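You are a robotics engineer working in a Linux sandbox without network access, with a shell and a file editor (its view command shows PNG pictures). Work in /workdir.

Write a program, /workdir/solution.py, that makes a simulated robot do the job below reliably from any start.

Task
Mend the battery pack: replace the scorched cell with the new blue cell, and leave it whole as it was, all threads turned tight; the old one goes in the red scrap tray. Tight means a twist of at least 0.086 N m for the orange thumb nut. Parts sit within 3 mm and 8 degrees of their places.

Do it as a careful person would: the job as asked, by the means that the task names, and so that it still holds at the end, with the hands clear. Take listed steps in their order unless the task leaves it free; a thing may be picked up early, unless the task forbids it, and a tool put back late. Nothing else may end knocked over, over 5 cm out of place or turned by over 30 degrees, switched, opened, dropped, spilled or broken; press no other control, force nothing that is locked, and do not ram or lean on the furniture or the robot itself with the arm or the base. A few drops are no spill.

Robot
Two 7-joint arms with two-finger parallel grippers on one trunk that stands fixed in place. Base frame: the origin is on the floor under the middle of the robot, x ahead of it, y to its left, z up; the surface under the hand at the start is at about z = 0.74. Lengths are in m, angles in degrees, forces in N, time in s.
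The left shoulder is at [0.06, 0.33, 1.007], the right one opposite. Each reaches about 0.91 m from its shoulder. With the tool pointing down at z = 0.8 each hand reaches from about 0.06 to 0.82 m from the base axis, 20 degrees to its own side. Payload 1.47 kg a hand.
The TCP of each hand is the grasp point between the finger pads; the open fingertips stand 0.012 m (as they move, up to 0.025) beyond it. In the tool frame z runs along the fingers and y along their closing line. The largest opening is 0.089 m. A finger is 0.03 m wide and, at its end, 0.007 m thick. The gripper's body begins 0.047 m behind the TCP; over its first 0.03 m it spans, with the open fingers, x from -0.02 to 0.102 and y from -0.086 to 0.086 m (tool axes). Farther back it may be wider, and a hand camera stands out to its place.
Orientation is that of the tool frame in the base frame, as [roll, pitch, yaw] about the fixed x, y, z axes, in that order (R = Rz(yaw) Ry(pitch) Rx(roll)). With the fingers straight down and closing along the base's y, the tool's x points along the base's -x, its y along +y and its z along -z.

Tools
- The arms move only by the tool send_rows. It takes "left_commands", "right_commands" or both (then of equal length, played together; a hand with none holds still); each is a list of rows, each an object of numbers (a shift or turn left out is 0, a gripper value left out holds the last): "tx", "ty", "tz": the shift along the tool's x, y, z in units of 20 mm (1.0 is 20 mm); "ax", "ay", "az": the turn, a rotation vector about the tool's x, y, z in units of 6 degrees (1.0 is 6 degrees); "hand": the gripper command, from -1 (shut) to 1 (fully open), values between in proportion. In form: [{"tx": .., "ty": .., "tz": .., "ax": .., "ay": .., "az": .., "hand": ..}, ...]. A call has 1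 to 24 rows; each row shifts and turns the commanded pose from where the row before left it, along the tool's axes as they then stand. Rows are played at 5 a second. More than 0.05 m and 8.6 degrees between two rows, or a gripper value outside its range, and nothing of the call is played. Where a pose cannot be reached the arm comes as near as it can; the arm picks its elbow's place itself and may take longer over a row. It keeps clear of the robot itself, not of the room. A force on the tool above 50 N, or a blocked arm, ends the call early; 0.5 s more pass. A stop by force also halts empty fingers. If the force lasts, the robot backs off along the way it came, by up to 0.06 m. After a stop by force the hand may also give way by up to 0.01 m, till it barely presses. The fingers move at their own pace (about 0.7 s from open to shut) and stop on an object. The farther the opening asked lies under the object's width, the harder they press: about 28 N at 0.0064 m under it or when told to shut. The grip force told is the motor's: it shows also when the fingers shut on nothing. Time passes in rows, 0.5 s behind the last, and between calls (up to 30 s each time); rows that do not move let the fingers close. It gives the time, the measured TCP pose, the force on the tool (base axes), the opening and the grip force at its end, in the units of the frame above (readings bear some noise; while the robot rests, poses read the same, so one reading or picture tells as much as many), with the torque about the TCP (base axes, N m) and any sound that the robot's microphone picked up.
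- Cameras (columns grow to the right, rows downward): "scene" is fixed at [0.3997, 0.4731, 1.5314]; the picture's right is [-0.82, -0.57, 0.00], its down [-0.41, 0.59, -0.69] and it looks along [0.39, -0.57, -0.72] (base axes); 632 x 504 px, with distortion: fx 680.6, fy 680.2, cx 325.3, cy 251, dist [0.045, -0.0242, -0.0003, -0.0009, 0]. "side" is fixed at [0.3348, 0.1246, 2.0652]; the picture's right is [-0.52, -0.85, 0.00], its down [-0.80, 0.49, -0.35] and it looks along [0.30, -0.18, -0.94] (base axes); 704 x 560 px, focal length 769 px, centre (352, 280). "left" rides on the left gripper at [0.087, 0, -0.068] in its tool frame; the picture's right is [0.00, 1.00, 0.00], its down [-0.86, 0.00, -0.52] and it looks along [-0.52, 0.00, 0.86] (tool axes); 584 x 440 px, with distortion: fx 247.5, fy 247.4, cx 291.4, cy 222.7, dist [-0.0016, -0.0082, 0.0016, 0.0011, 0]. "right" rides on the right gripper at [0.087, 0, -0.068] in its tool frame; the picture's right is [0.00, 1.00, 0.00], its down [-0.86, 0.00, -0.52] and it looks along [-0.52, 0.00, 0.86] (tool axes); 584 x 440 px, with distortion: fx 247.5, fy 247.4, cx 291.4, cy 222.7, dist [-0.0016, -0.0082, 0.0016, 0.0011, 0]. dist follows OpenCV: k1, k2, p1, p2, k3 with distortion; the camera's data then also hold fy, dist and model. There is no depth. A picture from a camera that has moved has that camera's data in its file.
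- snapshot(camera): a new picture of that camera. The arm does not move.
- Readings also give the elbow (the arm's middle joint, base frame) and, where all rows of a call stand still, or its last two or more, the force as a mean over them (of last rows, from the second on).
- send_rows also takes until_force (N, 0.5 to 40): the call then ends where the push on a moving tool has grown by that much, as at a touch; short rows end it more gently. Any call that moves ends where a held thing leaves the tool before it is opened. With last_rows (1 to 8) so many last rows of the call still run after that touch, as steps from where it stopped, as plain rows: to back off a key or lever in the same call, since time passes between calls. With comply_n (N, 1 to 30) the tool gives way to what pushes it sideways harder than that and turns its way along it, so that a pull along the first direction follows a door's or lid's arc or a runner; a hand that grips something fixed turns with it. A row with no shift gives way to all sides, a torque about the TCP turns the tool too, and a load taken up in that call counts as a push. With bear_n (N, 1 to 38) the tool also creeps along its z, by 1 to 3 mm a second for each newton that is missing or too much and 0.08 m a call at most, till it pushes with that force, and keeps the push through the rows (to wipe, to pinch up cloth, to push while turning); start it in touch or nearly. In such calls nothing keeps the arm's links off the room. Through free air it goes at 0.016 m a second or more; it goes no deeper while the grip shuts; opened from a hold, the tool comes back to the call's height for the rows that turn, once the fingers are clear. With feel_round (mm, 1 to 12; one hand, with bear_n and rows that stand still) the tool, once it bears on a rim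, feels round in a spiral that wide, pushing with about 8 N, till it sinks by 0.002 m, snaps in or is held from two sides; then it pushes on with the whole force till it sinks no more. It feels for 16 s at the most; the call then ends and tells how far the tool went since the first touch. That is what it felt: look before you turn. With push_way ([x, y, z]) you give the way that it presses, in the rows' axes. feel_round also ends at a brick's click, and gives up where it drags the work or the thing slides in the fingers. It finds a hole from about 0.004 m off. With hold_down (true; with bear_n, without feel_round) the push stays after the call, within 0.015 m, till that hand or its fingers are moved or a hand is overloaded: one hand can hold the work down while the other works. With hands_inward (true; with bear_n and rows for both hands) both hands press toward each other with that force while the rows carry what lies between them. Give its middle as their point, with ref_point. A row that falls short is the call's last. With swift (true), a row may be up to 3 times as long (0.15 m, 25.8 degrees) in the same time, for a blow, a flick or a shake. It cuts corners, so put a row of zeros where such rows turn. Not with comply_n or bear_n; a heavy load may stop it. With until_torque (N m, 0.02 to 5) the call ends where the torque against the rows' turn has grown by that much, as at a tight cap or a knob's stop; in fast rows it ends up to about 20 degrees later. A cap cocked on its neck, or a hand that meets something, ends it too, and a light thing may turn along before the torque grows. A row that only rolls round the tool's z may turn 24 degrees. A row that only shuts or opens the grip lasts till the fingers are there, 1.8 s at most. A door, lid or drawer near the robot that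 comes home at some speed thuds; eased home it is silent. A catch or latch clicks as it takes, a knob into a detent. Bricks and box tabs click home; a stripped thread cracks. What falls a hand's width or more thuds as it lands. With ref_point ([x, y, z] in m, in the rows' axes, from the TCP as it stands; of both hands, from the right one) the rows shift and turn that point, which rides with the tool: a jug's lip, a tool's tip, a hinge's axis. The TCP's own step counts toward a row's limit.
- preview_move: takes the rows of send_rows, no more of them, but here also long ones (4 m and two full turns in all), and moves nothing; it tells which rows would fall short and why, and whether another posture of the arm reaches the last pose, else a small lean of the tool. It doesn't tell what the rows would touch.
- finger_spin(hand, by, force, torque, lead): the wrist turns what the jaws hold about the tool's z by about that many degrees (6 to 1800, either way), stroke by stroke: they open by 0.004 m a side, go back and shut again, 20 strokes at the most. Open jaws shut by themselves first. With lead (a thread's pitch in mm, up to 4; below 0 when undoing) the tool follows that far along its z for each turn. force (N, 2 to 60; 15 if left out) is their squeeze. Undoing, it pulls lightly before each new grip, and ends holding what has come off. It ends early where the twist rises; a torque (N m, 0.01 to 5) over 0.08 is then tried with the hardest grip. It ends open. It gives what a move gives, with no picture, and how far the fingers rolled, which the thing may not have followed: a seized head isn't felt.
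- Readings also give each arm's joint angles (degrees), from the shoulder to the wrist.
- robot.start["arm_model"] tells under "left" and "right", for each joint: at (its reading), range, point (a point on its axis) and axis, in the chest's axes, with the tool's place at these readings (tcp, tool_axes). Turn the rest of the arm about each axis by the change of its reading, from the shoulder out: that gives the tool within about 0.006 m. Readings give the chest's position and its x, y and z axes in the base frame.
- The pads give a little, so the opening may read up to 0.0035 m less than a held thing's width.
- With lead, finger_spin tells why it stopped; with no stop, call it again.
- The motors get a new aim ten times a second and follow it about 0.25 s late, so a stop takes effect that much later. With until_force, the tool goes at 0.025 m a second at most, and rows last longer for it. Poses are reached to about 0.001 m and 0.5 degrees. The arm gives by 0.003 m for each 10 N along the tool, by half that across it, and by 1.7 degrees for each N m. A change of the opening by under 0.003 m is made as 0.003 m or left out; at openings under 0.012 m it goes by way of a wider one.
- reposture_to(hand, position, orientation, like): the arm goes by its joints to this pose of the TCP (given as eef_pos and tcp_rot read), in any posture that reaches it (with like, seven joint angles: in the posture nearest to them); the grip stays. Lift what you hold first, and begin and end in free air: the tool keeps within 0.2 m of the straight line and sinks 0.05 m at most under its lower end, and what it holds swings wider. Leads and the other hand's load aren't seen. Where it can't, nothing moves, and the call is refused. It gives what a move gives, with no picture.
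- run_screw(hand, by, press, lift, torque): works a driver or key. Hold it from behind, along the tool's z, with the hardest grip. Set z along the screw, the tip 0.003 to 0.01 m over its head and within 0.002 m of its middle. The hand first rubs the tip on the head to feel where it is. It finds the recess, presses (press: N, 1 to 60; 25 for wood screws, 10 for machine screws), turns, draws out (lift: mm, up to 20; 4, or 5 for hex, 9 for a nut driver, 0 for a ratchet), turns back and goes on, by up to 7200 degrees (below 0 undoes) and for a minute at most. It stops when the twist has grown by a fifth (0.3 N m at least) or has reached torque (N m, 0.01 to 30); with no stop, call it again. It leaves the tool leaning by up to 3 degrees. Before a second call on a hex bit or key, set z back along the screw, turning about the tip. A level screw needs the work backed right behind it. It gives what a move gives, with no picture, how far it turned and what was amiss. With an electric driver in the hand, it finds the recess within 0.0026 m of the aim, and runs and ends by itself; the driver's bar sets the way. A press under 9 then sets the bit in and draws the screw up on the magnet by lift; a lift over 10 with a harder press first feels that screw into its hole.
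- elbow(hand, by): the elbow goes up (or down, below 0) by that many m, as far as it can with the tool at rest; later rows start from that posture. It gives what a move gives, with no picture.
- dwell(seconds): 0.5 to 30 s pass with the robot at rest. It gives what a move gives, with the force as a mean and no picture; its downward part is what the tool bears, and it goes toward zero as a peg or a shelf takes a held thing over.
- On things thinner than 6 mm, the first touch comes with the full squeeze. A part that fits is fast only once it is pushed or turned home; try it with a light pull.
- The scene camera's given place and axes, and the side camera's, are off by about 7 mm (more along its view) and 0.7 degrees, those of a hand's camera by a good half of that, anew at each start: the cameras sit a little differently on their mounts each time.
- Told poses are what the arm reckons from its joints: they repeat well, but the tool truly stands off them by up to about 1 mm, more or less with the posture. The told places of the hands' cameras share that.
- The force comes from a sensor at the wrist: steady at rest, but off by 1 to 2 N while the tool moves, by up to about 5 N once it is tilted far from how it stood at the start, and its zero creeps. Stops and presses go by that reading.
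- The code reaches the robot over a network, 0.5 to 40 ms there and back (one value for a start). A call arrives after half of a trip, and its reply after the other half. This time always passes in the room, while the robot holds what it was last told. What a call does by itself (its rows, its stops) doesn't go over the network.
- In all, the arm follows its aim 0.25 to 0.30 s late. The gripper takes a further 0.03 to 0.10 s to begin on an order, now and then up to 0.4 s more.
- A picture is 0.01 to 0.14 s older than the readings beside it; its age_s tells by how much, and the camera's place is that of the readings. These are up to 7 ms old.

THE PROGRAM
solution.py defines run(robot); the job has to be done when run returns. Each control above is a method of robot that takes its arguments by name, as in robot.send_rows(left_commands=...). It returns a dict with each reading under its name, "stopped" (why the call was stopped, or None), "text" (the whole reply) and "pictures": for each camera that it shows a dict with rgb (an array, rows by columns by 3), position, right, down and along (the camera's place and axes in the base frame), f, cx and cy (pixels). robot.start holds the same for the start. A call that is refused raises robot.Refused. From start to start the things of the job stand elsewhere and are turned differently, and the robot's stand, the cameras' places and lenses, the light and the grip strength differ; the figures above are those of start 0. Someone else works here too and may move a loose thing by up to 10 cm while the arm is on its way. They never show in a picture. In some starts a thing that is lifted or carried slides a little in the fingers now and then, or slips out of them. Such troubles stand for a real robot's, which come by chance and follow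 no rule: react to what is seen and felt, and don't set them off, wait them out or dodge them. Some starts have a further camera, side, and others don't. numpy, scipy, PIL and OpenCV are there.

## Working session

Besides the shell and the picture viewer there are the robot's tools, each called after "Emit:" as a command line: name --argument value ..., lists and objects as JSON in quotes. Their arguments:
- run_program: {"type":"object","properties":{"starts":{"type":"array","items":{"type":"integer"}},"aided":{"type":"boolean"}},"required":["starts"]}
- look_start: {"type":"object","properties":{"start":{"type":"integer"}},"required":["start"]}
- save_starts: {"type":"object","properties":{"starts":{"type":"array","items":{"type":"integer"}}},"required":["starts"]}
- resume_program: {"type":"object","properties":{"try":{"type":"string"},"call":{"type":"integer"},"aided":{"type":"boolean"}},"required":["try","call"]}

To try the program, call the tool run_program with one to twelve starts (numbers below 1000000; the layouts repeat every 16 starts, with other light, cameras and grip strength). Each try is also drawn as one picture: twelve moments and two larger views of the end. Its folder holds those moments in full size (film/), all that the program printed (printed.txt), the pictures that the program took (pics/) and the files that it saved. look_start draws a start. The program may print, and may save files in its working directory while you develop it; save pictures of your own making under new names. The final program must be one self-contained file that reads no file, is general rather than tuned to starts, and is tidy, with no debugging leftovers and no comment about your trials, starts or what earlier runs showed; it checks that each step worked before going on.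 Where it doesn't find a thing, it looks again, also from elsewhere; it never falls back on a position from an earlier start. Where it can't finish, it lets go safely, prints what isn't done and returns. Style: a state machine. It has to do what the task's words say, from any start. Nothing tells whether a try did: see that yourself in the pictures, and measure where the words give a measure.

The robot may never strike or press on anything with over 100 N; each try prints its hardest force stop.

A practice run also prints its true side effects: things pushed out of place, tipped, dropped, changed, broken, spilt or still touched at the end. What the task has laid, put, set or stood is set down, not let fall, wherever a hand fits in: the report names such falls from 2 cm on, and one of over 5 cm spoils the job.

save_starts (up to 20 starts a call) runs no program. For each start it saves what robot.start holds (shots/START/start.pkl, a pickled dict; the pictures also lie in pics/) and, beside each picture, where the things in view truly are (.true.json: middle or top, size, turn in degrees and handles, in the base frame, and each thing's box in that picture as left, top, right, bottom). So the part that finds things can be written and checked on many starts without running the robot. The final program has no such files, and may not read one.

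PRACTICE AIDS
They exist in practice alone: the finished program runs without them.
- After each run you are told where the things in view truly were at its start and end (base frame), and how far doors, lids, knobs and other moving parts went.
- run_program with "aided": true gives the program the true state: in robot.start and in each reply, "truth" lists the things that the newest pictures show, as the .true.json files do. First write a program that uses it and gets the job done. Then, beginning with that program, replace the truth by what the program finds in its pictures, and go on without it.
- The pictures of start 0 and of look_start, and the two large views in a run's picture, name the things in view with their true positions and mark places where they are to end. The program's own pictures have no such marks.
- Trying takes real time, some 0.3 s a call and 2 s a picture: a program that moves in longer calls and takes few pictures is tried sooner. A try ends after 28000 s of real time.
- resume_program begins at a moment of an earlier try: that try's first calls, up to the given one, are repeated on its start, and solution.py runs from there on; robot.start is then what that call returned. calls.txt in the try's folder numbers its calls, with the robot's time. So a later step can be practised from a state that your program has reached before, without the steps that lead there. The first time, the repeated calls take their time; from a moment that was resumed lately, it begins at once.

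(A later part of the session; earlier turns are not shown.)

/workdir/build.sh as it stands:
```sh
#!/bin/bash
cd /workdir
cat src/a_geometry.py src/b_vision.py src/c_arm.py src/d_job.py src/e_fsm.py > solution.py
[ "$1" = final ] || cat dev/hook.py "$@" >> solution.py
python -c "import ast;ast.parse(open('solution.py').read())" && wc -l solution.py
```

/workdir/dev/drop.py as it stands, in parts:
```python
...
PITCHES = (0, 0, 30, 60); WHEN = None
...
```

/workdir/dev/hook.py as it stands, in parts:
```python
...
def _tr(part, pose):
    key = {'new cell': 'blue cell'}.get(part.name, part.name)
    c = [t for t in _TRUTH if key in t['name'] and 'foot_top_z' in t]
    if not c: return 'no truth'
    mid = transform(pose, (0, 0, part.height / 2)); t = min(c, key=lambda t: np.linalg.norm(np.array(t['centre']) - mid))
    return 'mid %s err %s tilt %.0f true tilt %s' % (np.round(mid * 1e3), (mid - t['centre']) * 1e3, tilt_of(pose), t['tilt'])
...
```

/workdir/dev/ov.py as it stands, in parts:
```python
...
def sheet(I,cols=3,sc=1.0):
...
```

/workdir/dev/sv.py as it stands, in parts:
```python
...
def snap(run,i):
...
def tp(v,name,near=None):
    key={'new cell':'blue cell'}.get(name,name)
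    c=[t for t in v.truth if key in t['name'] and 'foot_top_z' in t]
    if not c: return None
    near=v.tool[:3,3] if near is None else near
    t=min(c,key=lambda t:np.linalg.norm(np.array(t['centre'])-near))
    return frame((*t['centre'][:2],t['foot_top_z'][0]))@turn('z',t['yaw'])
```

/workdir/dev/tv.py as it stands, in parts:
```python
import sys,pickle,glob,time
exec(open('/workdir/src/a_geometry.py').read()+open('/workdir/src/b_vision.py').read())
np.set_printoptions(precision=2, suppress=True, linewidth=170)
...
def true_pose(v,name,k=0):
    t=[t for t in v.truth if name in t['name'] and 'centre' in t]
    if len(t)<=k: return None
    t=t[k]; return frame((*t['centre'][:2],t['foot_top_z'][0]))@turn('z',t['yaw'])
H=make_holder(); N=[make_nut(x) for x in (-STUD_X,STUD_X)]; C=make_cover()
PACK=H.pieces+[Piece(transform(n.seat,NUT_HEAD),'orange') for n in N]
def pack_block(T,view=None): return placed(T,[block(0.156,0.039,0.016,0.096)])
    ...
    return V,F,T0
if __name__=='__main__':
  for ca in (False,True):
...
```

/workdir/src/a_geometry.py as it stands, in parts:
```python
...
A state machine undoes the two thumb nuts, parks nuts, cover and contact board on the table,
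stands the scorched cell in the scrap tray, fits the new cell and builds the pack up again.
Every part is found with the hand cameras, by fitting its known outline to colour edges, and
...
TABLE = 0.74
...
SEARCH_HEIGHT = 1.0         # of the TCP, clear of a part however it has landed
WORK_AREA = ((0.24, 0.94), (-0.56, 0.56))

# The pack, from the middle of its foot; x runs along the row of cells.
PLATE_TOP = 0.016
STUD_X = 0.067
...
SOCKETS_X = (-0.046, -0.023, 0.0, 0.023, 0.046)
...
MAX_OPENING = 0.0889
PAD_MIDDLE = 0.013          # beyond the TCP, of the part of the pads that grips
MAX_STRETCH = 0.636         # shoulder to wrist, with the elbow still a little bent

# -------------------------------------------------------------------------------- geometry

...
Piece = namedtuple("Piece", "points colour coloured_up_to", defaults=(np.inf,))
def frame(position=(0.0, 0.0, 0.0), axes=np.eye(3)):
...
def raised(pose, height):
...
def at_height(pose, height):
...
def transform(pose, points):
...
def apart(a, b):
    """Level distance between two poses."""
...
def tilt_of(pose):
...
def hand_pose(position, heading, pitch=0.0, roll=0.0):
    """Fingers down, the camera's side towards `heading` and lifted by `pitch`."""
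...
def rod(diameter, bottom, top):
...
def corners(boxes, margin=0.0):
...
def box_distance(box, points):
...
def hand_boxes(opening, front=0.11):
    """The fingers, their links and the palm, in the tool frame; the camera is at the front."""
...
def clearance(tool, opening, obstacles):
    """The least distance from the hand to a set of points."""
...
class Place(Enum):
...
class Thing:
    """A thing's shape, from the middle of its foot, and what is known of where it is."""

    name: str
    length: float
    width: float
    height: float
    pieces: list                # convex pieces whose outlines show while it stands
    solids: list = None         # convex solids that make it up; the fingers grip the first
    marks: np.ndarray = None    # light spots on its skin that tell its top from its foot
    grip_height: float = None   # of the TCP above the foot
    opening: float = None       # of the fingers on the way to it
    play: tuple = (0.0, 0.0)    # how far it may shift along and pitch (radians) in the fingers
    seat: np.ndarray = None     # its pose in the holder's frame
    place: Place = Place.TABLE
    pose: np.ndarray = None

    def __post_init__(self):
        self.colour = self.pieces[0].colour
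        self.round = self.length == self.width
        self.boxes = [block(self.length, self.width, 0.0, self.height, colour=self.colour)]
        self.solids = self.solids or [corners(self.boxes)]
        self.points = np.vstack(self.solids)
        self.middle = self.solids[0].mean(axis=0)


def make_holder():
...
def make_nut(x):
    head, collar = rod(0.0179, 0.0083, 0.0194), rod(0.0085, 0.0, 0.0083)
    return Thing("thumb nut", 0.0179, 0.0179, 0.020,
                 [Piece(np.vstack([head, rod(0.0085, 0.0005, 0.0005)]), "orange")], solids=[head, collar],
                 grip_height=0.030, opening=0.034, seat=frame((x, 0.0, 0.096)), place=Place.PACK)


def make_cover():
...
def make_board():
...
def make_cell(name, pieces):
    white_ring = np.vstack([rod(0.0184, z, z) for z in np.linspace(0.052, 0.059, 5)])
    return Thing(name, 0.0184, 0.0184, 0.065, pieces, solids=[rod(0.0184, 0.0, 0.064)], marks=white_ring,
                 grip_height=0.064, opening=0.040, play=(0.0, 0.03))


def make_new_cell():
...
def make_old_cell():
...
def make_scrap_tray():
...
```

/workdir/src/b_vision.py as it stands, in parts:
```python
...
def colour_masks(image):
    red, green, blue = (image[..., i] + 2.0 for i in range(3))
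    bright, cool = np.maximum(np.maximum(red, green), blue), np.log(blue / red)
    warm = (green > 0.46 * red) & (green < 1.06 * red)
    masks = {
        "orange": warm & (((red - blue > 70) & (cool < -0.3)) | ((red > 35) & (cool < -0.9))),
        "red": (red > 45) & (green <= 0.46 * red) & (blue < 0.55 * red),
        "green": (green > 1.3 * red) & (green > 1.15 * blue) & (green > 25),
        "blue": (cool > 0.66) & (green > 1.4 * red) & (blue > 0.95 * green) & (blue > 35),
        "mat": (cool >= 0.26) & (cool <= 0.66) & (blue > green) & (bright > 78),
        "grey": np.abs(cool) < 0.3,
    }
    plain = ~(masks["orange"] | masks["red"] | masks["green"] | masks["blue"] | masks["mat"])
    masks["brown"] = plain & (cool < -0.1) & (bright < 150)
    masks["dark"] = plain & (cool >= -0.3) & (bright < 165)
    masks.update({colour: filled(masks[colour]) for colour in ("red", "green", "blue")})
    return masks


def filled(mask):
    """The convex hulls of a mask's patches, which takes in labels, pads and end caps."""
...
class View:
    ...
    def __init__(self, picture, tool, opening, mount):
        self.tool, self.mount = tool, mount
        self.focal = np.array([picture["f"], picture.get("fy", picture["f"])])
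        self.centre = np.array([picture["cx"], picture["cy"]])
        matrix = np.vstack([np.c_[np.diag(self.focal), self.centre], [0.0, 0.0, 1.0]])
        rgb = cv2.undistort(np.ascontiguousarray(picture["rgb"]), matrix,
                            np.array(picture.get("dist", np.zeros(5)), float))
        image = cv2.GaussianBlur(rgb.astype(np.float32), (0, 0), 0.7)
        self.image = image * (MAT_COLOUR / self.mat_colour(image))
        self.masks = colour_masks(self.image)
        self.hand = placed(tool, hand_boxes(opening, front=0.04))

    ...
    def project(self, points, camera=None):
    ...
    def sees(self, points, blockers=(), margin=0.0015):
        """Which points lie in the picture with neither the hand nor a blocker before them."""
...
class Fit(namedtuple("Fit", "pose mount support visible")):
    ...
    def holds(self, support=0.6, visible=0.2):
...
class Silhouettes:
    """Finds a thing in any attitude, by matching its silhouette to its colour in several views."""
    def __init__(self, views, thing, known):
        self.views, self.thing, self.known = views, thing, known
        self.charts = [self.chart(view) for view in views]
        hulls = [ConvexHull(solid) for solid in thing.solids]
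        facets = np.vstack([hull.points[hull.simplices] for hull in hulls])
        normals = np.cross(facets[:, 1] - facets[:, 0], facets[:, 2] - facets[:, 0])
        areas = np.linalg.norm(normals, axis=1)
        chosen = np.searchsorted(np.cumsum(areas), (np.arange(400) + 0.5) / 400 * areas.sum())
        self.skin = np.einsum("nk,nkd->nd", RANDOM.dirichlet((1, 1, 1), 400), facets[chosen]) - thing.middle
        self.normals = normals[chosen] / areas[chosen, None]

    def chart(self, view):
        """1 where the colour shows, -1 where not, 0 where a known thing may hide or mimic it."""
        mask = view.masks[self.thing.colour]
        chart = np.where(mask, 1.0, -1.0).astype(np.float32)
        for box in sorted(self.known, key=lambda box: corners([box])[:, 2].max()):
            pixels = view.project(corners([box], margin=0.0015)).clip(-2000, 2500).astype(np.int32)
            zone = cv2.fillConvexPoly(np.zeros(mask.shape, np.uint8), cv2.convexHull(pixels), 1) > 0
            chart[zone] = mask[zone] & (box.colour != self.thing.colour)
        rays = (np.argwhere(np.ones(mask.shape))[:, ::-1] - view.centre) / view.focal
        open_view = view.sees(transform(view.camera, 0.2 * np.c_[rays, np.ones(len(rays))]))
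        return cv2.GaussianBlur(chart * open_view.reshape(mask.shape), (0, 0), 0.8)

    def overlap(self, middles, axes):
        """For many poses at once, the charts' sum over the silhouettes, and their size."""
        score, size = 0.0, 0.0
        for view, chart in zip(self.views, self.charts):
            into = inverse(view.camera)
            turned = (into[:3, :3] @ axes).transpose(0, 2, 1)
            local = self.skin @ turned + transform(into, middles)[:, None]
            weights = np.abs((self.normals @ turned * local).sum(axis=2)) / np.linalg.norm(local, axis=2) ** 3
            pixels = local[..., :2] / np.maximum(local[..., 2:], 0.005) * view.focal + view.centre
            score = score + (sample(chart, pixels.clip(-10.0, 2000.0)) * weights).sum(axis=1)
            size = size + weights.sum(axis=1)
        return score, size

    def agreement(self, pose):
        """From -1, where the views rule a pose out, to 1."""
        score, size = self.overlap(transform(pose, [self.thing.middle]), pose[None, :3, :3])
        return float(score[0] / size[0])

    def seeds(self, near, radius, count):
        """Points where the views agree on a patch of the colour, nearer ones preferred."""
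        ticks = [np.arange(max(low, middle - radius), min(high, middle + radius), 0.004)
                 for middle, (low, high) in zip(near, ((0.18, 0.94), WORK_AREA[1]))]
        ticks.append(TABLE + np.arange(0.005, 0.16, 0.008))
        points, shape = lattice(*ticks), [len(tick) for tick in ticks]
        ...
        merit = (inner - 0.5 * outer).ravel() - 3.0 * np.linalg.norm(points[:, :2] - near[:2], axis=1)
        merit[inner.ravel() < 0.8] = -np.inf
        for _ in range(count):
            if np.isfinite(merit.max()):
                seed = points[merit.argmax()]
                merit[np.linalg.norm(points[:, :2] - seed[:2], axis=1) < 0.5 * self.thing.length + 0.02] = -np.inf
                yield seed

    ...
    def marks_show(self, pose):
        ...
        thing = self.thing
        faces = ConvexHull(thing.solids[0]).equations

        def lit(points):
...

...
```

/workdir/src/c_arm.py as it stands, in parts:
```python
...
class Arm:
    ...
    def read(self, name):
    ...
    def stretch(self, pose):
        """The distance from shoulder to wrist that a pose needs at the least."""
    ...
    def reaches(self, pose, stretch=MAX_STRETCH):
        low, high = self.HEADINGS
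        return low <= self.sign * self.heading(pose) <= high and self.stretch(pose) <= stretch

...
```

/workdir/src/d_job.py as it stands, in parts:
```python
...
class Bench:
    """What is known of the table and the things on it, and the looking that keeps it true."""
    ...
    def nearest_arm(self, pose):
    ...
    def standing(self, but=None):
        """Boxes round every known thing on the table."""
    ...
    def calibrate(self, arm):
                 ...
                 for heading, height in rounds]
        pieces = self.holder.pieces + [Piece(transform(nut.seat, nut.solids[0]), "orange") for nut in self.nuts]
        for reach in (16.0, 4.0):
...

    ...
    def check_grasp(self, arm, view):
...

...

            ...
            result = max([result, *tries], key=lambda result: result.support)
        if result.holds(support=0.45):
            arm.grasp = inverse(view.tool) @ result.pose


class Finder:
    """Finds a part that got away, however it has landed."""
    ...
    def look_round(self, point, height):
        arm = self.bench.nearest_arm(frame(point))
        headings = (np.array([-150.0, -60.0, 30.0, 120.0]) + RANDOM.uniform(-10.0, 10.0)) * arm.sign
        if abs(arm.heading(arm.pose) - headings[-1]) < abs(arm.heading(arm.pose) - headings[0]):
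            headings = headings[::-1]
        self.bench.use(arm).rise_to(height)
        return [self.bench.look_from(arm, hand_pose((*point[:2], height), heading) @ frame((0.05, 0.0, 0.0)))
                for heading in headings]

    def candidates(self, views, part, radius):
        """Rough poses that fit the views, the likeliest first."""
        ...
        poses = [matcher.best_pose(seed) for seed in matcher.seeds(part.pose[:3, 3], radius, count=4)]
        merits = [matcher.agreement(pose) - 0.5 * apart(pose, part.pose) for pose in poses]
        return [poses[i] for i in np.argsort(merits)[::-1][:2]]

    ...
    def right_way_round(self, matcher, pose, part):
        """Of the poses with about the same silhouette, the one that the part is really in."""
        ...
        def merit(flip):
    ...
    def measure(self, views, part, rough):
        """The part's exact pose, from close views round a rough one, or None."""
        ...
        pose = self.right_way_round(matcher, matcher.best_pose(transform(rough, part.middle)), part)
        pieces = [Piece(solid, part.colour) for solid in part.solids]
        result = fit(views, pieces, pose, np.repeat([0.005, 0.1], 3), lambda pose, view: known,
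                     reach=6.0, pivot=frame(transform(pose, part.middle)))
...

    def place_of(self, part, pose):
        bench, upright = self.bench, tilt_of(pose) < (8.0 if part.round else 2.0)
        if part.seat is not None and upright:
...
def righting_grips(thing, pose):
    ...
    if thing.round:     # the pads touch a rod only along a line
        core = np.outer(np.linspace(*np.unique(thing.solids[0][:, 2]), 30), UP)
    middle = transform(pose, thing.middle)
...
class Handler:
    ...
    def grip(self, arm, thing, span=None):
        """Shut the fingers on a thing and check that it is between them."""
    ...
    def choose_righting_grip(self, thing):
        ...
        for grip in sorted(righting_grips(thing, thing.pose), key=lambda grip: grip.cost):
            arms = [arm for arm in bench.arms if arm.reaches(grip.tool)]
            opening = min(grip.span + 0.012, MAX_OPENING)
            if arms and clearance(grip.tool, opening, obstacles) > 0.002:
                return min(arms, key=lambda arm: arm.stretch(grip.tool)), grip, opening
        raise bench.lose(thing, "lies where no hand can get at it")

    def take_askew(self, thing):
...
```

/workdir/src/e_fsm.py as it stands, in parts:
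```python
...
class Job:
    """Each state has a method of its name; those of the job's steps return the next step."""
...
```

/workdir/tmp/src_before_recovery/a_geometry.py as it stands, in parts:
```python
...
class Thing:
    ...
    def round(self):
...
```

```bash
cd /workdir; for r in 027_start17 027_start22; do echo $r; grep -E "DROP|cand|FOUND|RGRIP|SETBACK|SNAP.*park|stopped" runs/$r/log.txt | head -34 | cut -c1-190; done
```

```text
027_start17
>>>> DROP thumb nut f 0.64 pitch 0
!!!! SETBACK the thumb nut slipped out of the fingers
   cand thumb nut mid [ 440. -120.  758.] err [-0.4  -0.63  7.89] tilt 170 true tilt 0
   cand thumb nut mid [474. -47. 761.] err [34.32 72.41 10.72] tilt 40 true tilt 0
   FOUND thumb nut ('TABLE', 'mid [ 440. -119.  750.] err [-0.31 -0.25  0.42] tilt 3 true tilt 0', 'x[-0.96 -0.29  0.04] z[0.03 0.04 1.  ]')
>>>> DROP thumb nut f 0.11 pitch 60
!!!! SETBACK the thumb nut slipped out of the fingers
   cand thumb nut mid [ 562. -168.  752.] err [122.09 -49.35   2.11] tilt 156 true tilt 0
   cand thumb nut mid [ 594. -148.  760.] err [153.53 -29.19  10.24] tilt 170 true tilt 0
   FOUND thumb nut None
   FOUND thumb nut None
   cand thumb nut mid [ 838. -206.  785.] err [397.91 -87.2   34.73] tilt 116 true tilt 0
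   cand thumb nut mid [ 836. -201.  787.] err [395.89 -82.29  36.87] tilt 118 true tilt 0
   FOUND thumb nut None
   FOUND thumb nut None
!!!! SETBACK the thumb nut can't be found
   cand thumb nut mid [ 561. -169.  755.] err [121.36 -49.68   4.73] tilt 148 true tilt 0
   cand thumb nut mid [ 593. -149.  759.] err [153.37 -29.69   8.52] tilt 155 true tilt 0
   FOUND thumb nut None
   FOUND thumb nut None
   cand thumb nut mid [ 838. -198.  786.] err [397.5  -79.18  35.75] tilt 127 true tilt 0
   cand thumb nut mid [ 837. -217.  786.] err [397.04 -97.65  35.72] tilt 115 true tilt 0
   FOUND thumb nut None
   FOUND thumb nut None
!!!! SETBACK the thumb nut can't be found
   cand thumb nut mid [ 565. -169.  750.] err [125.21 -49.6    0.47] tilt 161 true tilt 0
   cand thumb nut mid [ 594. -148.  759.] err [154.49 -29.     8.99] tilt 171 true tilt 0
   FOUND thumb nut None
   FOUND thumb nut ('ASKEW', 'mid [ 596. -147.  751.] err [156.2  -27.67   0.6 ] tilt 14 true tilt 0', 'x[ 0.2  -0.97  0.12] z[0.17 0.16 0.97]')
!!!! SETBACK the thumb nut lies where no hand can get at it
   cand thumb nut mid [ 841. -201.  782.] err [400.64 -81.52  31.65] tilt 132 true tilt 0
   cand thumb nut mid [ 830. -128.  769.] err [390.11  -8.74  19.35] tilt 139 true tilt 0
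   FOUND thumb nut None
   FOUND thumb nut None
027_start22
>>>> DROP thumb nut f 0.83 pitch 60
!!!! SETBACK the thumb nut slipped out of the fingers
   cand thumb nut mid [ 452. -152.  752.] err [-2.09  2.68  3.16] tilt 141 true tilt 90
   cand thumb nut mid [601.  37. 757.] err [ 71.44 121.18 -89.37] tilt 134 true tilt 0
   FOUND thumb nut None
   FOUND thumb nut None
   cand thumb nut mid [ 452. -153.  752.] err [-2.42  2.1   3.  ] tilt 156 true tilt 90
   cand thumb nut mid [512. -79. 756.] err [-18.23   5.34 -90.21] tilt 146 true tilt 0
   FOUND thumb nut None
   FOUND thumb nut None
!!!! SETBACK the thumb nut can't be found
   cand thumb nut mid [602.  39. 757.] err [ 71.79 122.53 -88.81] tilt 145 true tilt 0
   cand thumb nut mid [ 451. -152.  752.] err [-2.56  2.98  3.49] tilt 147 true tilt 90
   FOUND thumb nut None
   FOUND thumb nut ('ASKEW', 'mid [ 452. -154.  752.] err [-1.99  0.86  3.46] tilt 176 true tilt 90', 'x[-0.45  0.89  0.01] z[ 0.06  0.04 -1.  ]')
   RGRIP thumb nut right cost 1.67 span 0.018 top [-0.92  0.39 -0.  ] pitch 60 heading 140 in thing [-14.44   6.19  -7.37]
#223 SNAP 61 right_part/park/look
#226 SNAP 62 right_part/park/set_down/look
#228 t412 r right_part/park/set_down/lower/feel n19 [0.397, -0.1178, 0.7693] [-179.8, 29.1, 150.1] err [-0.06 -0.4  17.35] F[-0.5, -0.4, 0.7] Mz0.03 w0.0178 g28.0 {'until_force': 3.0} stoppe
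#229 t413 r right_part/park/set_down/lower/feel n13 [0.3969, -0.1179, 0.7693] [-179.8, 29.1, 150.1] err [-0.16 -0.5  17.35] F[-0.7, -0.5, 1.1] Mz0.01 w0.0178 g28.2 {'until_force': 3.0} stopp
   cand thumb nut mid [ 414. -130.  747.] err [ 0.34 -0.9  -2.97] tilt 165 true tilt 180
   cand thumb nut mid [509. -78. 763.] err [-20.54   6.3  -83.36] tilt 24 true tilt 0
   FOUND thumb nut ('ASKEW', 'mid [ 414. -130.  751.] err [ 0.15 -0.66  1.48] tilt 178 true tilt 180', 'x[ 0.09  1.   -0.03] z[ 0.01 -0.03 -1.  ]')
   RGRIP thumb nut right cost 1.59 span 0.018 top [-0.65  0.76 -0.  ] pitch 60 heading 135 in thing [-8.53 10.06 -8.04]
!!!! SETBACK the thumb nut has moved
   cand thumb nut mid [ 414. -130.  748.] err [-0.15 -0.9  -2.42] tilt 163 true tilt 180
   cand thumb nut mid [509. -80. 762.] err [-20.61   4.5  -84.34] tilt 28 true tilt 0
   FOUND thumb nut ('ASKEW', 'mid [ 414. -129.  752.] err [ 0.17 -0.46  1.73] tilt 179 true tilt 180', 'x[-0.11  0.99 -0.  ] z[-0.01 -0.01 -1.  ]')
   RGRIP thumb nut right cost 1.64 span 0.018 top [-0.04 -1.   -0.  ] pitch 60 heading 8 in thing [ -0.57 -15.57  -7.46]
#277 t501 r right_part/take_askew/travel/move n2 [0.3984, -0.1297, 1.0001] [179.0, -57.4, 14.8]  F[0.3, -0.6, 0.3] Mz0.05 w0.0889 g0.1  stops so far: 1 stopped in row 2 (right hand): the arm
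!!!! SETBACK the right hand didn't get where it was sent
   RGRIP thumb nut right cost 1.65 span 0.018 top [ 0.47 -0.88 -0.  ] pitch 60 heading -22 in thing [  7.26 -13.7   -7.52]
#290 SNAP 81 right_part/park/look
#293 SNAP 82 right_part/park/set_down/look
```

```bash
cd /workdir; grep -n -E "SNAP|FOUND" runs/027_start22/log.txt | sed -n 19,42p | cut -c1-100; cat > tmp/a.py <<'E'
exec(open('/workdir/dev/sv.py').read())
def crop(v,c,S=8,half=25,mask=None):
    c0=v.project(np.array([c]))[0]; n=int(2*half*S)
    M=np.array([[S,0,n/2-S*c0[0]],[0,S,n/2-S*c0[1]]])
    im=cv2.warpAffine(v.image[:,:,::-1].clip(0,255).astype(np.uint8),M,(n,n),flags=cv2.INTER_CUBIC)
    if mask:
        m=cv2.warpAffine(v.masks[mask].astype(np.uint8)*255,M,(n,n),flags=cv2.INTER_LINEAR)>127
        cv2.drawContours(im,cv2.findContours(m.astype(np.uint8),cv2.RETR_LIST,cv2.CHAIN_APPROX_NONE)[0],-1,(255,0,255),1)
    return im
I=[]
for r,ids,c in (('027_start22',range(25,29),(.454,-.155,.749)),('027_start22',range(68,72),(.414,-.129,.749)),('027_start17',range(25,29),(.44,-.119,.75))):
    for i in ids: I.append(crop(snap(r,i),c,7,22,'orange'))
sheet(I,4,1.0)
E
python tmp/a.py; sed -n '/^#277 /p;/^#276 /p;/^#275 /p' runs/027_start22/log.txt
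```

```text
55:#44 SNAP 18 undo_nut/reach_for/close_in/look
59:#47 SNAP 19 undo_nut/reach_for/close_in/look
134:#119 SNAP 20 find_part/find/rough_poses/look_round/look_from/look
136:#121 SNAP 21 find_part/find/rough_poses/look_round/look_from/look
138:#123 SNAP 22 find_part/find/rough_poses/look_round/look_from/look
140:#125 SNAP 23 find_part/find/rough_poses/look_round/look_from/look
146:#128 SNAP 24 find_part/find/look_round/look_from/look
148:#130 SNAP 25 find_part/find/look_round/look_from/look
150:#132 SNAP 26 find_part/find/look_round/look_from/look
152:#134 SNAP 27 find_part/find/look_round/look_from/look
154:   FOUND thumb nut None
158:#138 SNAP 28 find_part/find/look_round/look_from/look
160:#140 SNAP 29 find_part/find/look_round/look_from/look
162:#142 SNAP 30 find_part/find/look_round/look_from/look
164:#144 SNAP 31 find_part/find/look_round/look_from/look
166:   FOUND thumb nut None
169:#147 SNAP 32 find_part/find/rough_poses/look_from/look
171:#149 SNAP 33 find_part/find/rough_poses/look_from/look
173:#151 SNAP 34 find_part/find/rough_poses/look_from/look
176:#154 SNAP 35 find_part/find/rough_poses/look_from/look
179:#157 SNAP 36 find_part/find/rough_poses/look_from/look
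181:#159 SNAP 37 find_part/find/rough_poses/look_from/look
183:#161 SNAP 38 find_part/find/rough_poses/look_from/look
186:#164 SNAP 39 find_part/find/rough_poses/look_from/look
#275 t493 r right_part/take_askew/rise_to/move n5 [0.3736, -0.1001, 1.0] [179.8, 0.1, 145.5] err [0.4 0.3 0. ] F[0.2, -0.1, 0.1] Mz-0.01 w0.0889 g0.1   q=32,-16,3,128,0,67,-110 ey=-0.35
#276 t498 r right_part/take_askew/travel/move n24 [0.3981, -0.1303, 0.9993] [179.0, -57.4, 14.6] err [-0.88  1.28 -0.7 ] F[0.2, -0.3, 0.2] Mz0.02 w0.0889 g0.1   q=4,-44,51,169,58,-5,-13 ey=-0.30
#277 t501 r right_part/take_askew/travel/move n2 [0.3984, -0.1297, 1.0001] [179.0, -57.4, 14.8]  F[0.3, -0.6, 0.3] Mz0.05 w0.0889 g0.1  stops so far: 1 stopped in row 2 (right hand): the arm was blocked (arm near the robot q=5,-46,39,173,15,-6,18 ey=-0.32Traceback (most recent call last):
  File "/workdir/tmp/a.py", line 1, in <module>
    exec(open('/workdir/dev/sv.py').read())
    ~~~~^^^^^^^^^^^^^^^^^^^^^^^^^^^^^^^^^^^
  File "<string>", line 2, in <module>
  File "<string>", line 18, in <module>
NameError: name 'NUT_HEAD' is not defined
```

View /workdir/tmp/m.png

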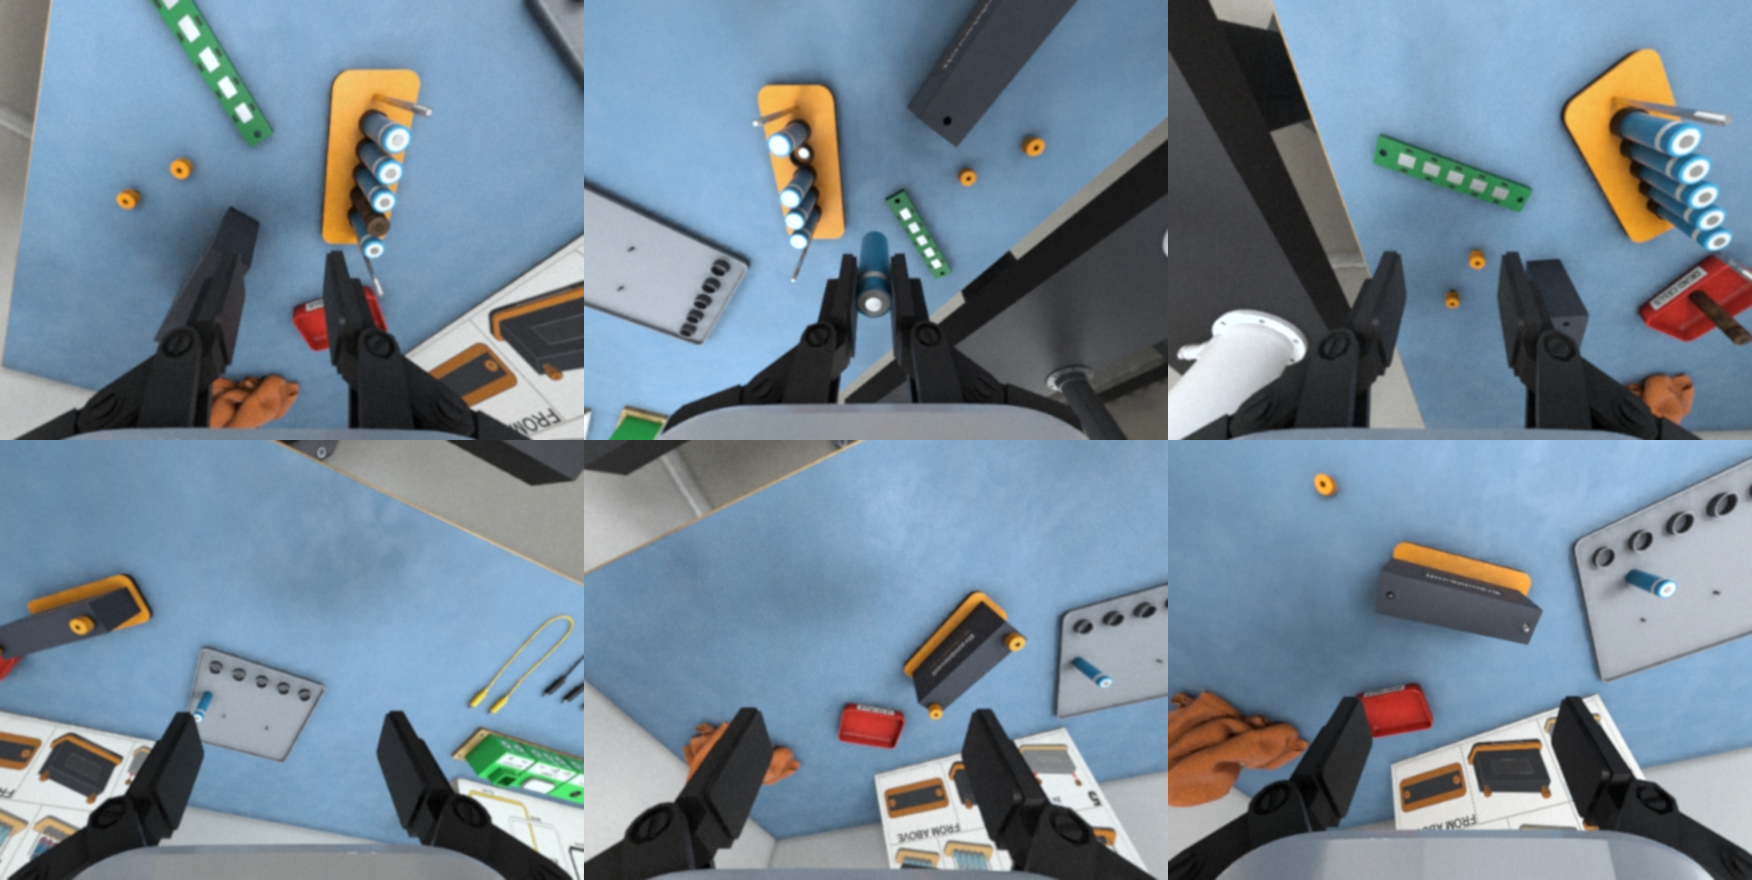

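```bash
cd /workdir; sed -i 's/transform(n.seat,NUT_HEAD)/transform(n.seat,n.solids[0])/' dev/tv.py; sed -i 's/range(25,29),(.454/range(24,28),(.454/; s/range(25,29),(.44,/range(24,28),(.44,/' tmp/a.py; sed -n '/^def crop/,/return im/p' tmp/a.py >> dev/sv.py; grep -E "SNAP|FOUND" runs/027_start22/log.txt | grep -B4 "178 true" | cut -c1-60; python tmp/a.py
```

```text
#244 SNAP 67 find_part/find/look_round/look_from/look
#246 SNAP 68 find_part/find/look_round/look_from/look
#248 SNAP 69 find_part/find/look_round/look_from/look
#250 SNAP 70 find_part/find/look_round/look_from/look
   FOUND thumb nut ('ASKEW', 'mid [ 414. -130.  751.] err [ 
```

View /workdir/tmp/m.png

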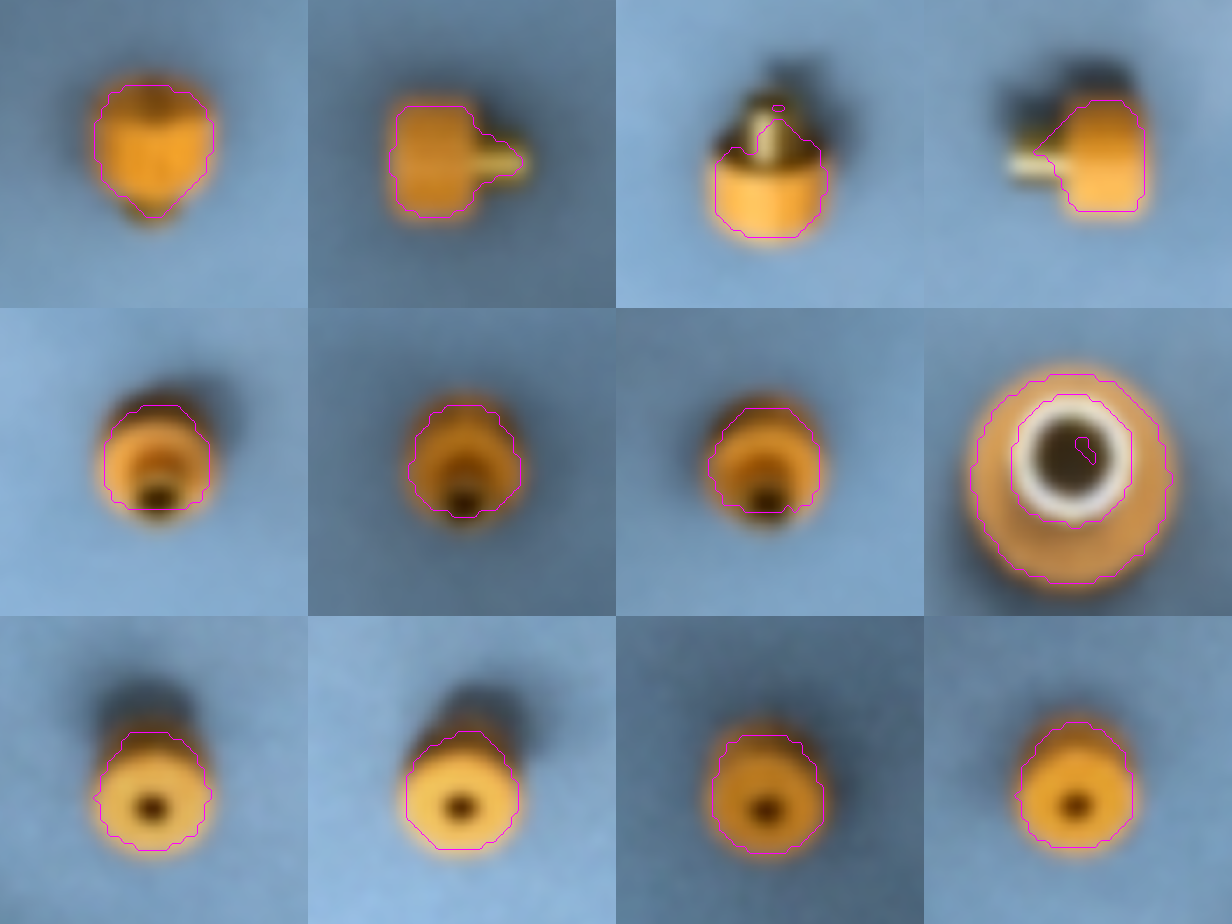

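```bash
cd /workdir; python - <<'E'
s=open('src/a_geometry.py').read()
s=s.replace("MAX_STRETCH = 0.636         # shoulder to wrist, with the elbow still a little bent\n","MAX_STRETCH = 0.636         # shoulder to wrist, with the elbow still a little bent\nMIN_STRETCH = 0.26          # and with the forearm still clear of the upper arm\n")
s=s.replace("WORK_AREA = ((0.24, 0.94), (-0.56, 0.56))\n","WORK_AREA = ((0.24, 0.94), (-0.56, 0.56))\nSIDE_LIMIT = 0.50           # the hands keep within this of the middle, clear of the walls\n")
s=s.replace("    solids: list = None         # convex solids that make it up; the fingers grip the first\n","    body: np.ndarray = None     # corners of the part that the fingers grip, if not of its box\n    rest: np.ndarray = None     # and of what stands out from that\n")
s=s.replace('''        self.solids = self.solids or [corners(self.boxes)]
        self.points = np.vstack(self.solids)
        self.middle = self.solids[0].mean(axis=0)
''','''        self.body = corners(self.boxes) if self.body is None else self.body
        self.points = self.body if self.rest is None else np.vstack([self.body, self.rest])
        self.middle = self.body.mean(axis=0)
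''')
s=s.replace('''    head, collar = rod(0.0179, 0.0083, 0.0194), rod(0.0085, 0.0, 0.0083)
    return Thing("thumb nut", 0.0179, 0.0179, 0.020,
                 [Piece(np.vstack([head, rod(0.0085, 0.0005, 0.0005)]), "orange")], solids=[head, collar],
                 grip_height=0.030, opening=0.034, seat=frame((x, 0.0, 0.096)), place=Place.PACK)
''','''    head, collar = rod(0.0179, 0.0083, 0.0194), rod(0.0085, 0.0003, 0.0003)
    return Thing("thumb nut", 0.0179, 0.0179, 0.020, [Piece(np.vstack([head, collar]), "orange")],
                 body=head, rest=collar, grip_height=0.030, opening=0.034,
                 seat=frame((x, 0.0, 0.096)), place=Place.PACK)
''')
s=s.replace("solids=[rod(0.0184, 0.0, 0.064)]","body=rod(0.0184, 0.0, 0.064)")
open('src/a_geometry.py','w').write(s)

s=open('src/b_vision.py').read()
s=s.replace('''    masks.update({colour: filled(masks[colour]) for colour in ("red", "green", "blue")})
    return masks
''','''    masks["warm"] = (cool < -0.12) & ~masks["red"]
    return masks
''')
s=s.replace('''        self.masks = colour_masks(self.image)
''','''        self.patches = colour_masks(self.image)
        self.masks = {colour: filled(mask) if colour in ("red", "green", "blue") else mask
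                      for colour, mask in self.patches.items()}
''')
a=s.index("        hulls = [ConvexHull(solid)"); b=s.index("        normals = np.cross(facets")
s=s[:a]+"        facets = thing.points[ConvexHull(thing.points).simplices]\n"+s[b:]
a=s.index("        mask = view.masks[self.thing.colour]\n        chart ="); b=s.index("    def overlap(")
s=s[:a]+'''        colour = self.thing.colour
        mask = view.patches["warm" if colour in ("orange", "brown") else colour]

        def zone(box, margin):
            pixels = view.project(corners([box], margin)).clip(-2000, 2500).round().astype(np.int32)
            return cv2.fillConvexPoly(np.zeros(mask.shape, np.uint8), cv2.convexHull(pixels), 1) > 0

        rays = (np.argwhere(np.ones(mask.shape))[:, ::-1] - view.centre) / view.focal
        open_view = view.sees(transform(view.camera, 0.2 * np.c_[rays, np.ones(len(rays))]))
        open_view, covered, mimicked = open_view.reshape(mask.shape), *np.zeros((2, *mask.shape), bool)
        for box in sorted(self.known, key=lambda box: corners([box])[:, 2].max()):
            covered |= zone(box, 0.002)
            if box.colour == colour or {box.colour, colour} == {"orange", "brown"}:
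                mimicked |= zone(box, 0.0025)
            else:
                mimicked &= ~zone(box, -0.002)
        speckless = cv2.morphologyEx((mask & open_view & ~mimicked).astype(np.uint8), cv2.MORPH_OPEN, np.ones((3, 3)))
        chart = np.where(filled(speckless), 1.0, np.where(covered | ~open_view, 0.0, -1.0))
        return cv2.GaussianBlur(chart.astype(np.float32), (0, 0), 0.8)

'''+s[b:]
s=s.replace('''    def agreement(self, pose):
        """From -1, where the views rule a pose out, to 1."""
        score, size = self.overlap(transform(pose, [self.thing.middle]), pose[None, :3, :3])
''','''    def agreement(self, pose, scale=1.0):
        """From -1, where the views rule a pose out, to 1."""
        score, size = self.overlap(transform(pose, [self.thing.middle]), scale * pose[None, :3, :3])
''')
s=s.replace('''        merit[inner.ravel() < 0.8] = -np.inf
''','''        merit[inner.ravel() < 0.8] = -np.inf
        reach = max(self.thing.length, self.thing.height) / 2 + 0.008
        afloat = np.isfinite(merit) & (points[:, 2] > TABLE + reach)
        afloat[afloat] = np.min([box_distance(box, points[afloat]) for box in self.known], axis=0) > reach
        merit[afloat] = -np.inf
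''')
s=s.replace("ConvexHull(thing.solids[0]).equations","ConvexHull(thing.body).equations")
open('src/b_vision.py','w').write(s)

s=open('src/c_arm.py').read()
s=s.replace("<= high and self.stretch(pose) <= stretch","<= high and MIN_STRETCH <= self.stretch(pose) <= stretch")
open('src/c_arm.py','w').write(s)

s=open('src/d_job.py').read()
s=s.replace("nut.solids[0]","nut.body").replace("thing.solids[0]","thing.body")
s=s.replace("        pieces = [Piece(solid, part.colour) for solid in part.solids]\n","")
s=s.replace("fit(views, pieces, pose, np.repeat(","fit(views, [Piece(part.body, part.colour)], pose, np.repeat(")
s=s.replace("merits = [matcher.agreement(pose) - 0.5 * apart(pose, part.pose) for pose in poses]","merits = [matcher.agreement(pose) - 0.6 * max(0.0, matcher.agreement(pose, scale=1.5))\n                  - 0.5 * apart(pose, part.pose) for pose in poses]")
s=s.replace('''        arm = self.bench.nearest_arm(frame(point))
''','''        arm = self.bench.nearest_arm(frame(point))
        x, y = max(point[0], 0.36), np.clip(point[1], 0.17 - SIDE_LIMIT, SIDE_LIMIT - 0.17)
''').replace("hand_pose((*point[:2], height), heading) @ frame((0.05","hand_pose((x, y, height), heading) @ frame((0.05")
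s=s.replace('''            arms = [arm for arm in bench.arms if arm.reaches(grip.tool)]
            opening = min(grip.span + 0.012, MAX_OPENING)
            if arms and clearance(grip.tool, opening, obstacles) > 0.002:
''','''            arms = [arm for arm in bench.arms
                    if arm.reaches(grip.tool) and arm.reaches(at_height(grip.tool, SEARCH_HEIGHT), 1.0)]
            opening = min(grip.span + 0.012, MAX_OPENING)
            if (arms and np.abs(transform(grip.tool, corners(hand_boxes(opening)))[:, 1]).max() < SIDE_LIMIT
                    and clearance(grip.tool, opening, obstacles) > 0.002):
''')
open('src/d_job.py','w').write(s)
E
sed -i 's/n.solids\[0\]/n.body/' dev/tv.py
cat > dev/ft.py <<'E'
# offline finder test: python dev/ft.py <run prefix> [max groups] ; replays every group of four look_round views
import sys,re,types
exec(open('/workdir/dev/sv.py').read()); exec(open('/workdir/src/c_arm.py').read()); exec(open('/workdir/src/d_job.py').read())
def bench_of(v):
    b=Bench.__new__(Bench); b.arms=[]; b.holder,b.scrap=make_holder(),make_scrap_tray(); b.cover,b.board=make_cover(),make_board()
    b.nuts=[make_nut(-STUD_X),make_nut(STUD_X)]; b.new_cell,b.old_cell=make_new_cell(),make_old_cell(); b.parts=[b.cover,b.board,*b.nuts,b.old_cell,b.new_cell]
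    for t,(n,pl,pose,seat) in zip([b.holder,b.scrap]+b.parts,v.D['things']): t.place,t.pose,t.seat=Place[pl],pose,seat
    if b.old_cell.seat is not None: del b.holder.boxes[1+int(np.argmin(np.abs(np.array(SOCKETS_X)-b.old_cell.seat[0,3])))]
    return b
def tr(V,part,pose):
    key={'new cell':'blue cell'}.get(part.name,part.name); mid=transform(pose,(0,0,part.height/2))
    c=[t for v in V for t in v.truth if key in t['name'] and 'foot_top_z' in t]
    if not c: return 'no truth'
    t=min(c,key=lambda t:np.linalg.norm(np.array(t['centre'])-mid))
    return 'err %s tilt %.0f/%s'%(np.round((mid-t['centre'])*1e3,1),tilt_of(pose),t['tilt'])
def groups(prefix):
    for d in sorted(glob.glob(f'/workdir/runs/{prefix}*')):
        L=[(int(m.group(1)),m.group(2)) for m in re.finditer(r'SNAP (\d+) (\S+)',open(d+'/log.txt').read())]; i=0
        while i+3<len(L):
            if 'look_round' in L[i][1] and all(L[i+k][1]==L[i][1] for k in range(4)): yield d.split('/')[-1],L[i][0],'rough' in L[i][1]; i+=4
            else: i+=1
def replay(run,i,rough):
    V=[snap(run,i+k) for k in range(4)]; b=bench_of(V[0]); part=[p for p in b.parts if p.place is Place.LOST][0]; F=Finder(b); t0=time.time()
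    if rough:
        C=F.candidates(V,part,0.25); m=Silhouettes(V,part,b.standing(part))
        print(run[4:],i,part.name,'rough',' | '.join('%s a%.2f g%.2f'%(tr(V,part,p),m.agreement(p),m.agreement(p,1.5)) for p in C),'%.0fs'%(time.time()-t0)); return V,b,part,(C or [None])[0]
    key={'new cell':'blue cell'}.get(part.name,part.name); aim=np.mean([transform(v.tool,(-0.05,0,0)) for v in V],axis=0)
    c=[t for v in V for t in v.truth if key in t['name'] and 'foot_top_z' in t and np.linalg.norm(t['centre'][:2]-aim[:2])<0.05]
    start=frame(np.array(min(c,key=lambda t:np.linalg.norm(t['centre'][:2]-aim[:2]))['centre'])+0.003-part.middle) if c else frame((*aim[:2],0.75))
    P=F.measure(V,part,start); m=Silhouettes(V,part,b.standing(part))
    print(run[4:],i,part.name,'CLOSE' if c else 'close(nothing there)',None if P is None else '%s %s a%.2f sup%.2f'%(F.place_of(part,P).name,tr(V,part,P),m.agreement(P),LAST[0].support),'%.0fs'%(time.time()-t0)); return V,b,part,P
LAST=[None]; _f=fit
def fit(*a,**k): LAST[0]=_f(*a,**k); return LAST[0]
if __name__=='__main__':
    n=int(sys.argv[2]) if len(sys.argv)>2 else 999; seen=Counter()
    for run,i,rough in groups(sys.argv[1]):
        seen[run]+=1
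        if seen[run]<=n and (len(sys.argv)<4 or (sys.argv[3]=='r')==rough): replay(run,i,rough)
E
python dev/ft.py 027 11
```

```text
start17 20 thumb nut rough err [-0.9 -0.1  2.5] tilt 14/0 a0.85 g-0.04 | err [75.9 12.5 41.4] tilt 82/0 a0.15 g0.08 6s
start17 24 thumb nut CLOSE TABLE err [-0.8 -0.4  0.6] tilt 7/0 a0.88 sup0.87 3s
start17 30 thumb nut rough err [117.   36.   57.8] tilt 116/0 a0.21 g0.11 | err [109.1  47.   58.2] tilt 118/0 a0.21 g0.11 6s
start17 34 thumb nut close(nothing there) ASKEW err [116.2 -52.1  11. ] tilt 172/0 a0.03 sup0.75 3s
start17 38 thumb nut close(nothing there) None 3s
start17 50 thumb nut close(nothing there) None 3s
start17 54 thumb nut close(nothing there) None 3s
start17 58 thumb nut rough err [40.6 61.7 57. ] tilt 123/0 a0.29 g0.12 | err [73.3 27.6  0.6] tilt 58/0 a0.17 g0.10 6s
start17 62 thumb nut close(nothing there) None 3s
start17 66 thumb nut close(nothing there) None 3s
start17 78 thumb nut close(nothing there) None 3s
start22 20 thumb nut rough err [-0.6  1.3  2.5] tilt 74/90 a0.80 g-0.07 | err [ 21.5  69.  -48.1] tilt 104/0 a0.35 g0.20 6s
start22 24 thumb nut CLOSE ASKEW err [-0.   0.1  1.2] tilt 95/90 a0.86 sup0.89 3s
start22 28 thumb nut close(nothing there) None 3s
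start22 40 thumb nut CLOSE ASKEW err [ 0.  -0.1  1.2] tilt 95/90 a0.86 sup0.82 3s
start22 44 thumb nut CLOSE None 3s
start22 48 thumb nut rough err [-0.7  0.5  1.1] tilt 82/90 a0.52 g-0.06 | err [ 25.5  69.9 -47.1] tilt 81/0 a0.25 g0.16 7s
start22 52 thumb nut close(nothing there) None 3s
start22 56 thumb nut CLOSE ASKEW err [-0.1 -0.1  0.7] tilt 89/90 a0.86 sup0.87 3s
start22 63 thumb nut rough err [ 0.  -1.7  2.3] tilt 165/180 a0.77 g-0.16 | err [  6.2  34.4 -78.6] tilt 113/0 a0.39 g0.27 7s
start22 67 thumb nut CLOSE ASKEW err [ 0.1 -0.6  1.8] tilt 178/180 a0.84 sup0.83 3s
start22 72 thumb nut rough err [ 0.1 -0.9  2.8] tilt 173/180 a0.79 g-0.11 | err [  9.6  41.8 -67.8] tilt 118/0 a0.34 g0.24 7s
```

```bash
cd /workdir; python - <<'E'
s=open('src/d_job.py').read()
s=s.replace("        return [poses[i] for i in np.argsort(merits)[::-1][:2]]","        return [poses[i] for i in np.argsort(merits)[::-1][:2] if matcher.agreement(poses[i]) > 0.2]")
s=s.replace('''        if result.holds(support=0.45):
            return self.right_way_round(matcher, result.pose, part)
        return pose if matcher.agreement(pose) > 0.6 else None
''','''        sharp = result.holds(support=0.45)
        if matcher.agreement(pose) < (0.3 if sharp else 0.6):
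            return None
        pose = self.right_way_round(matcher, result.pose, part) if sharp else pose
        gap = transform(pose, part.points)[:, 2].min() - TABLE
        return raised(pose, -gap) if gap < 0.0025 else pose
''')
s=s.replace("bench, upright = self.bench, tilt_of(pose) < (8.0 if part.round else 2.0)","bench, upright = self.bench, np.radians(tilt_of(pose)) * max(part.length, part.height) < 0.005")
open('src/d_job.py','w').write(s)
E
cat > tmp/o1.py <<'E'
DROP = {'thumb nut': 0, 'cover': 1, 'contact board': 1, 'new cell': 1, 'scorched cell': 1}; PITCHES = (0, 0, 30); Job.VISITS_PER_STATE = 7
E
./build.sh dev/drop.py tmp/o1.py
cat > dev/rec.sh <<'E'
#!/bin/bash
for r in /workdir/runs/$1*; do echo "== $(basename $r)"; grep -E "DROP|FOUND|RGRIP|SETBACK|Error|File" $r/log.txt | head -${2:-40} | sed -E "s/ +/ /g; s/['()]//g; s/ x\[.*//; s/ in thing.*//; s/!!!! SETBACK/!!/" | cut -c1-150; done
E
chmod +x dev/rec.sh
```

```text
1858 solution.py
```

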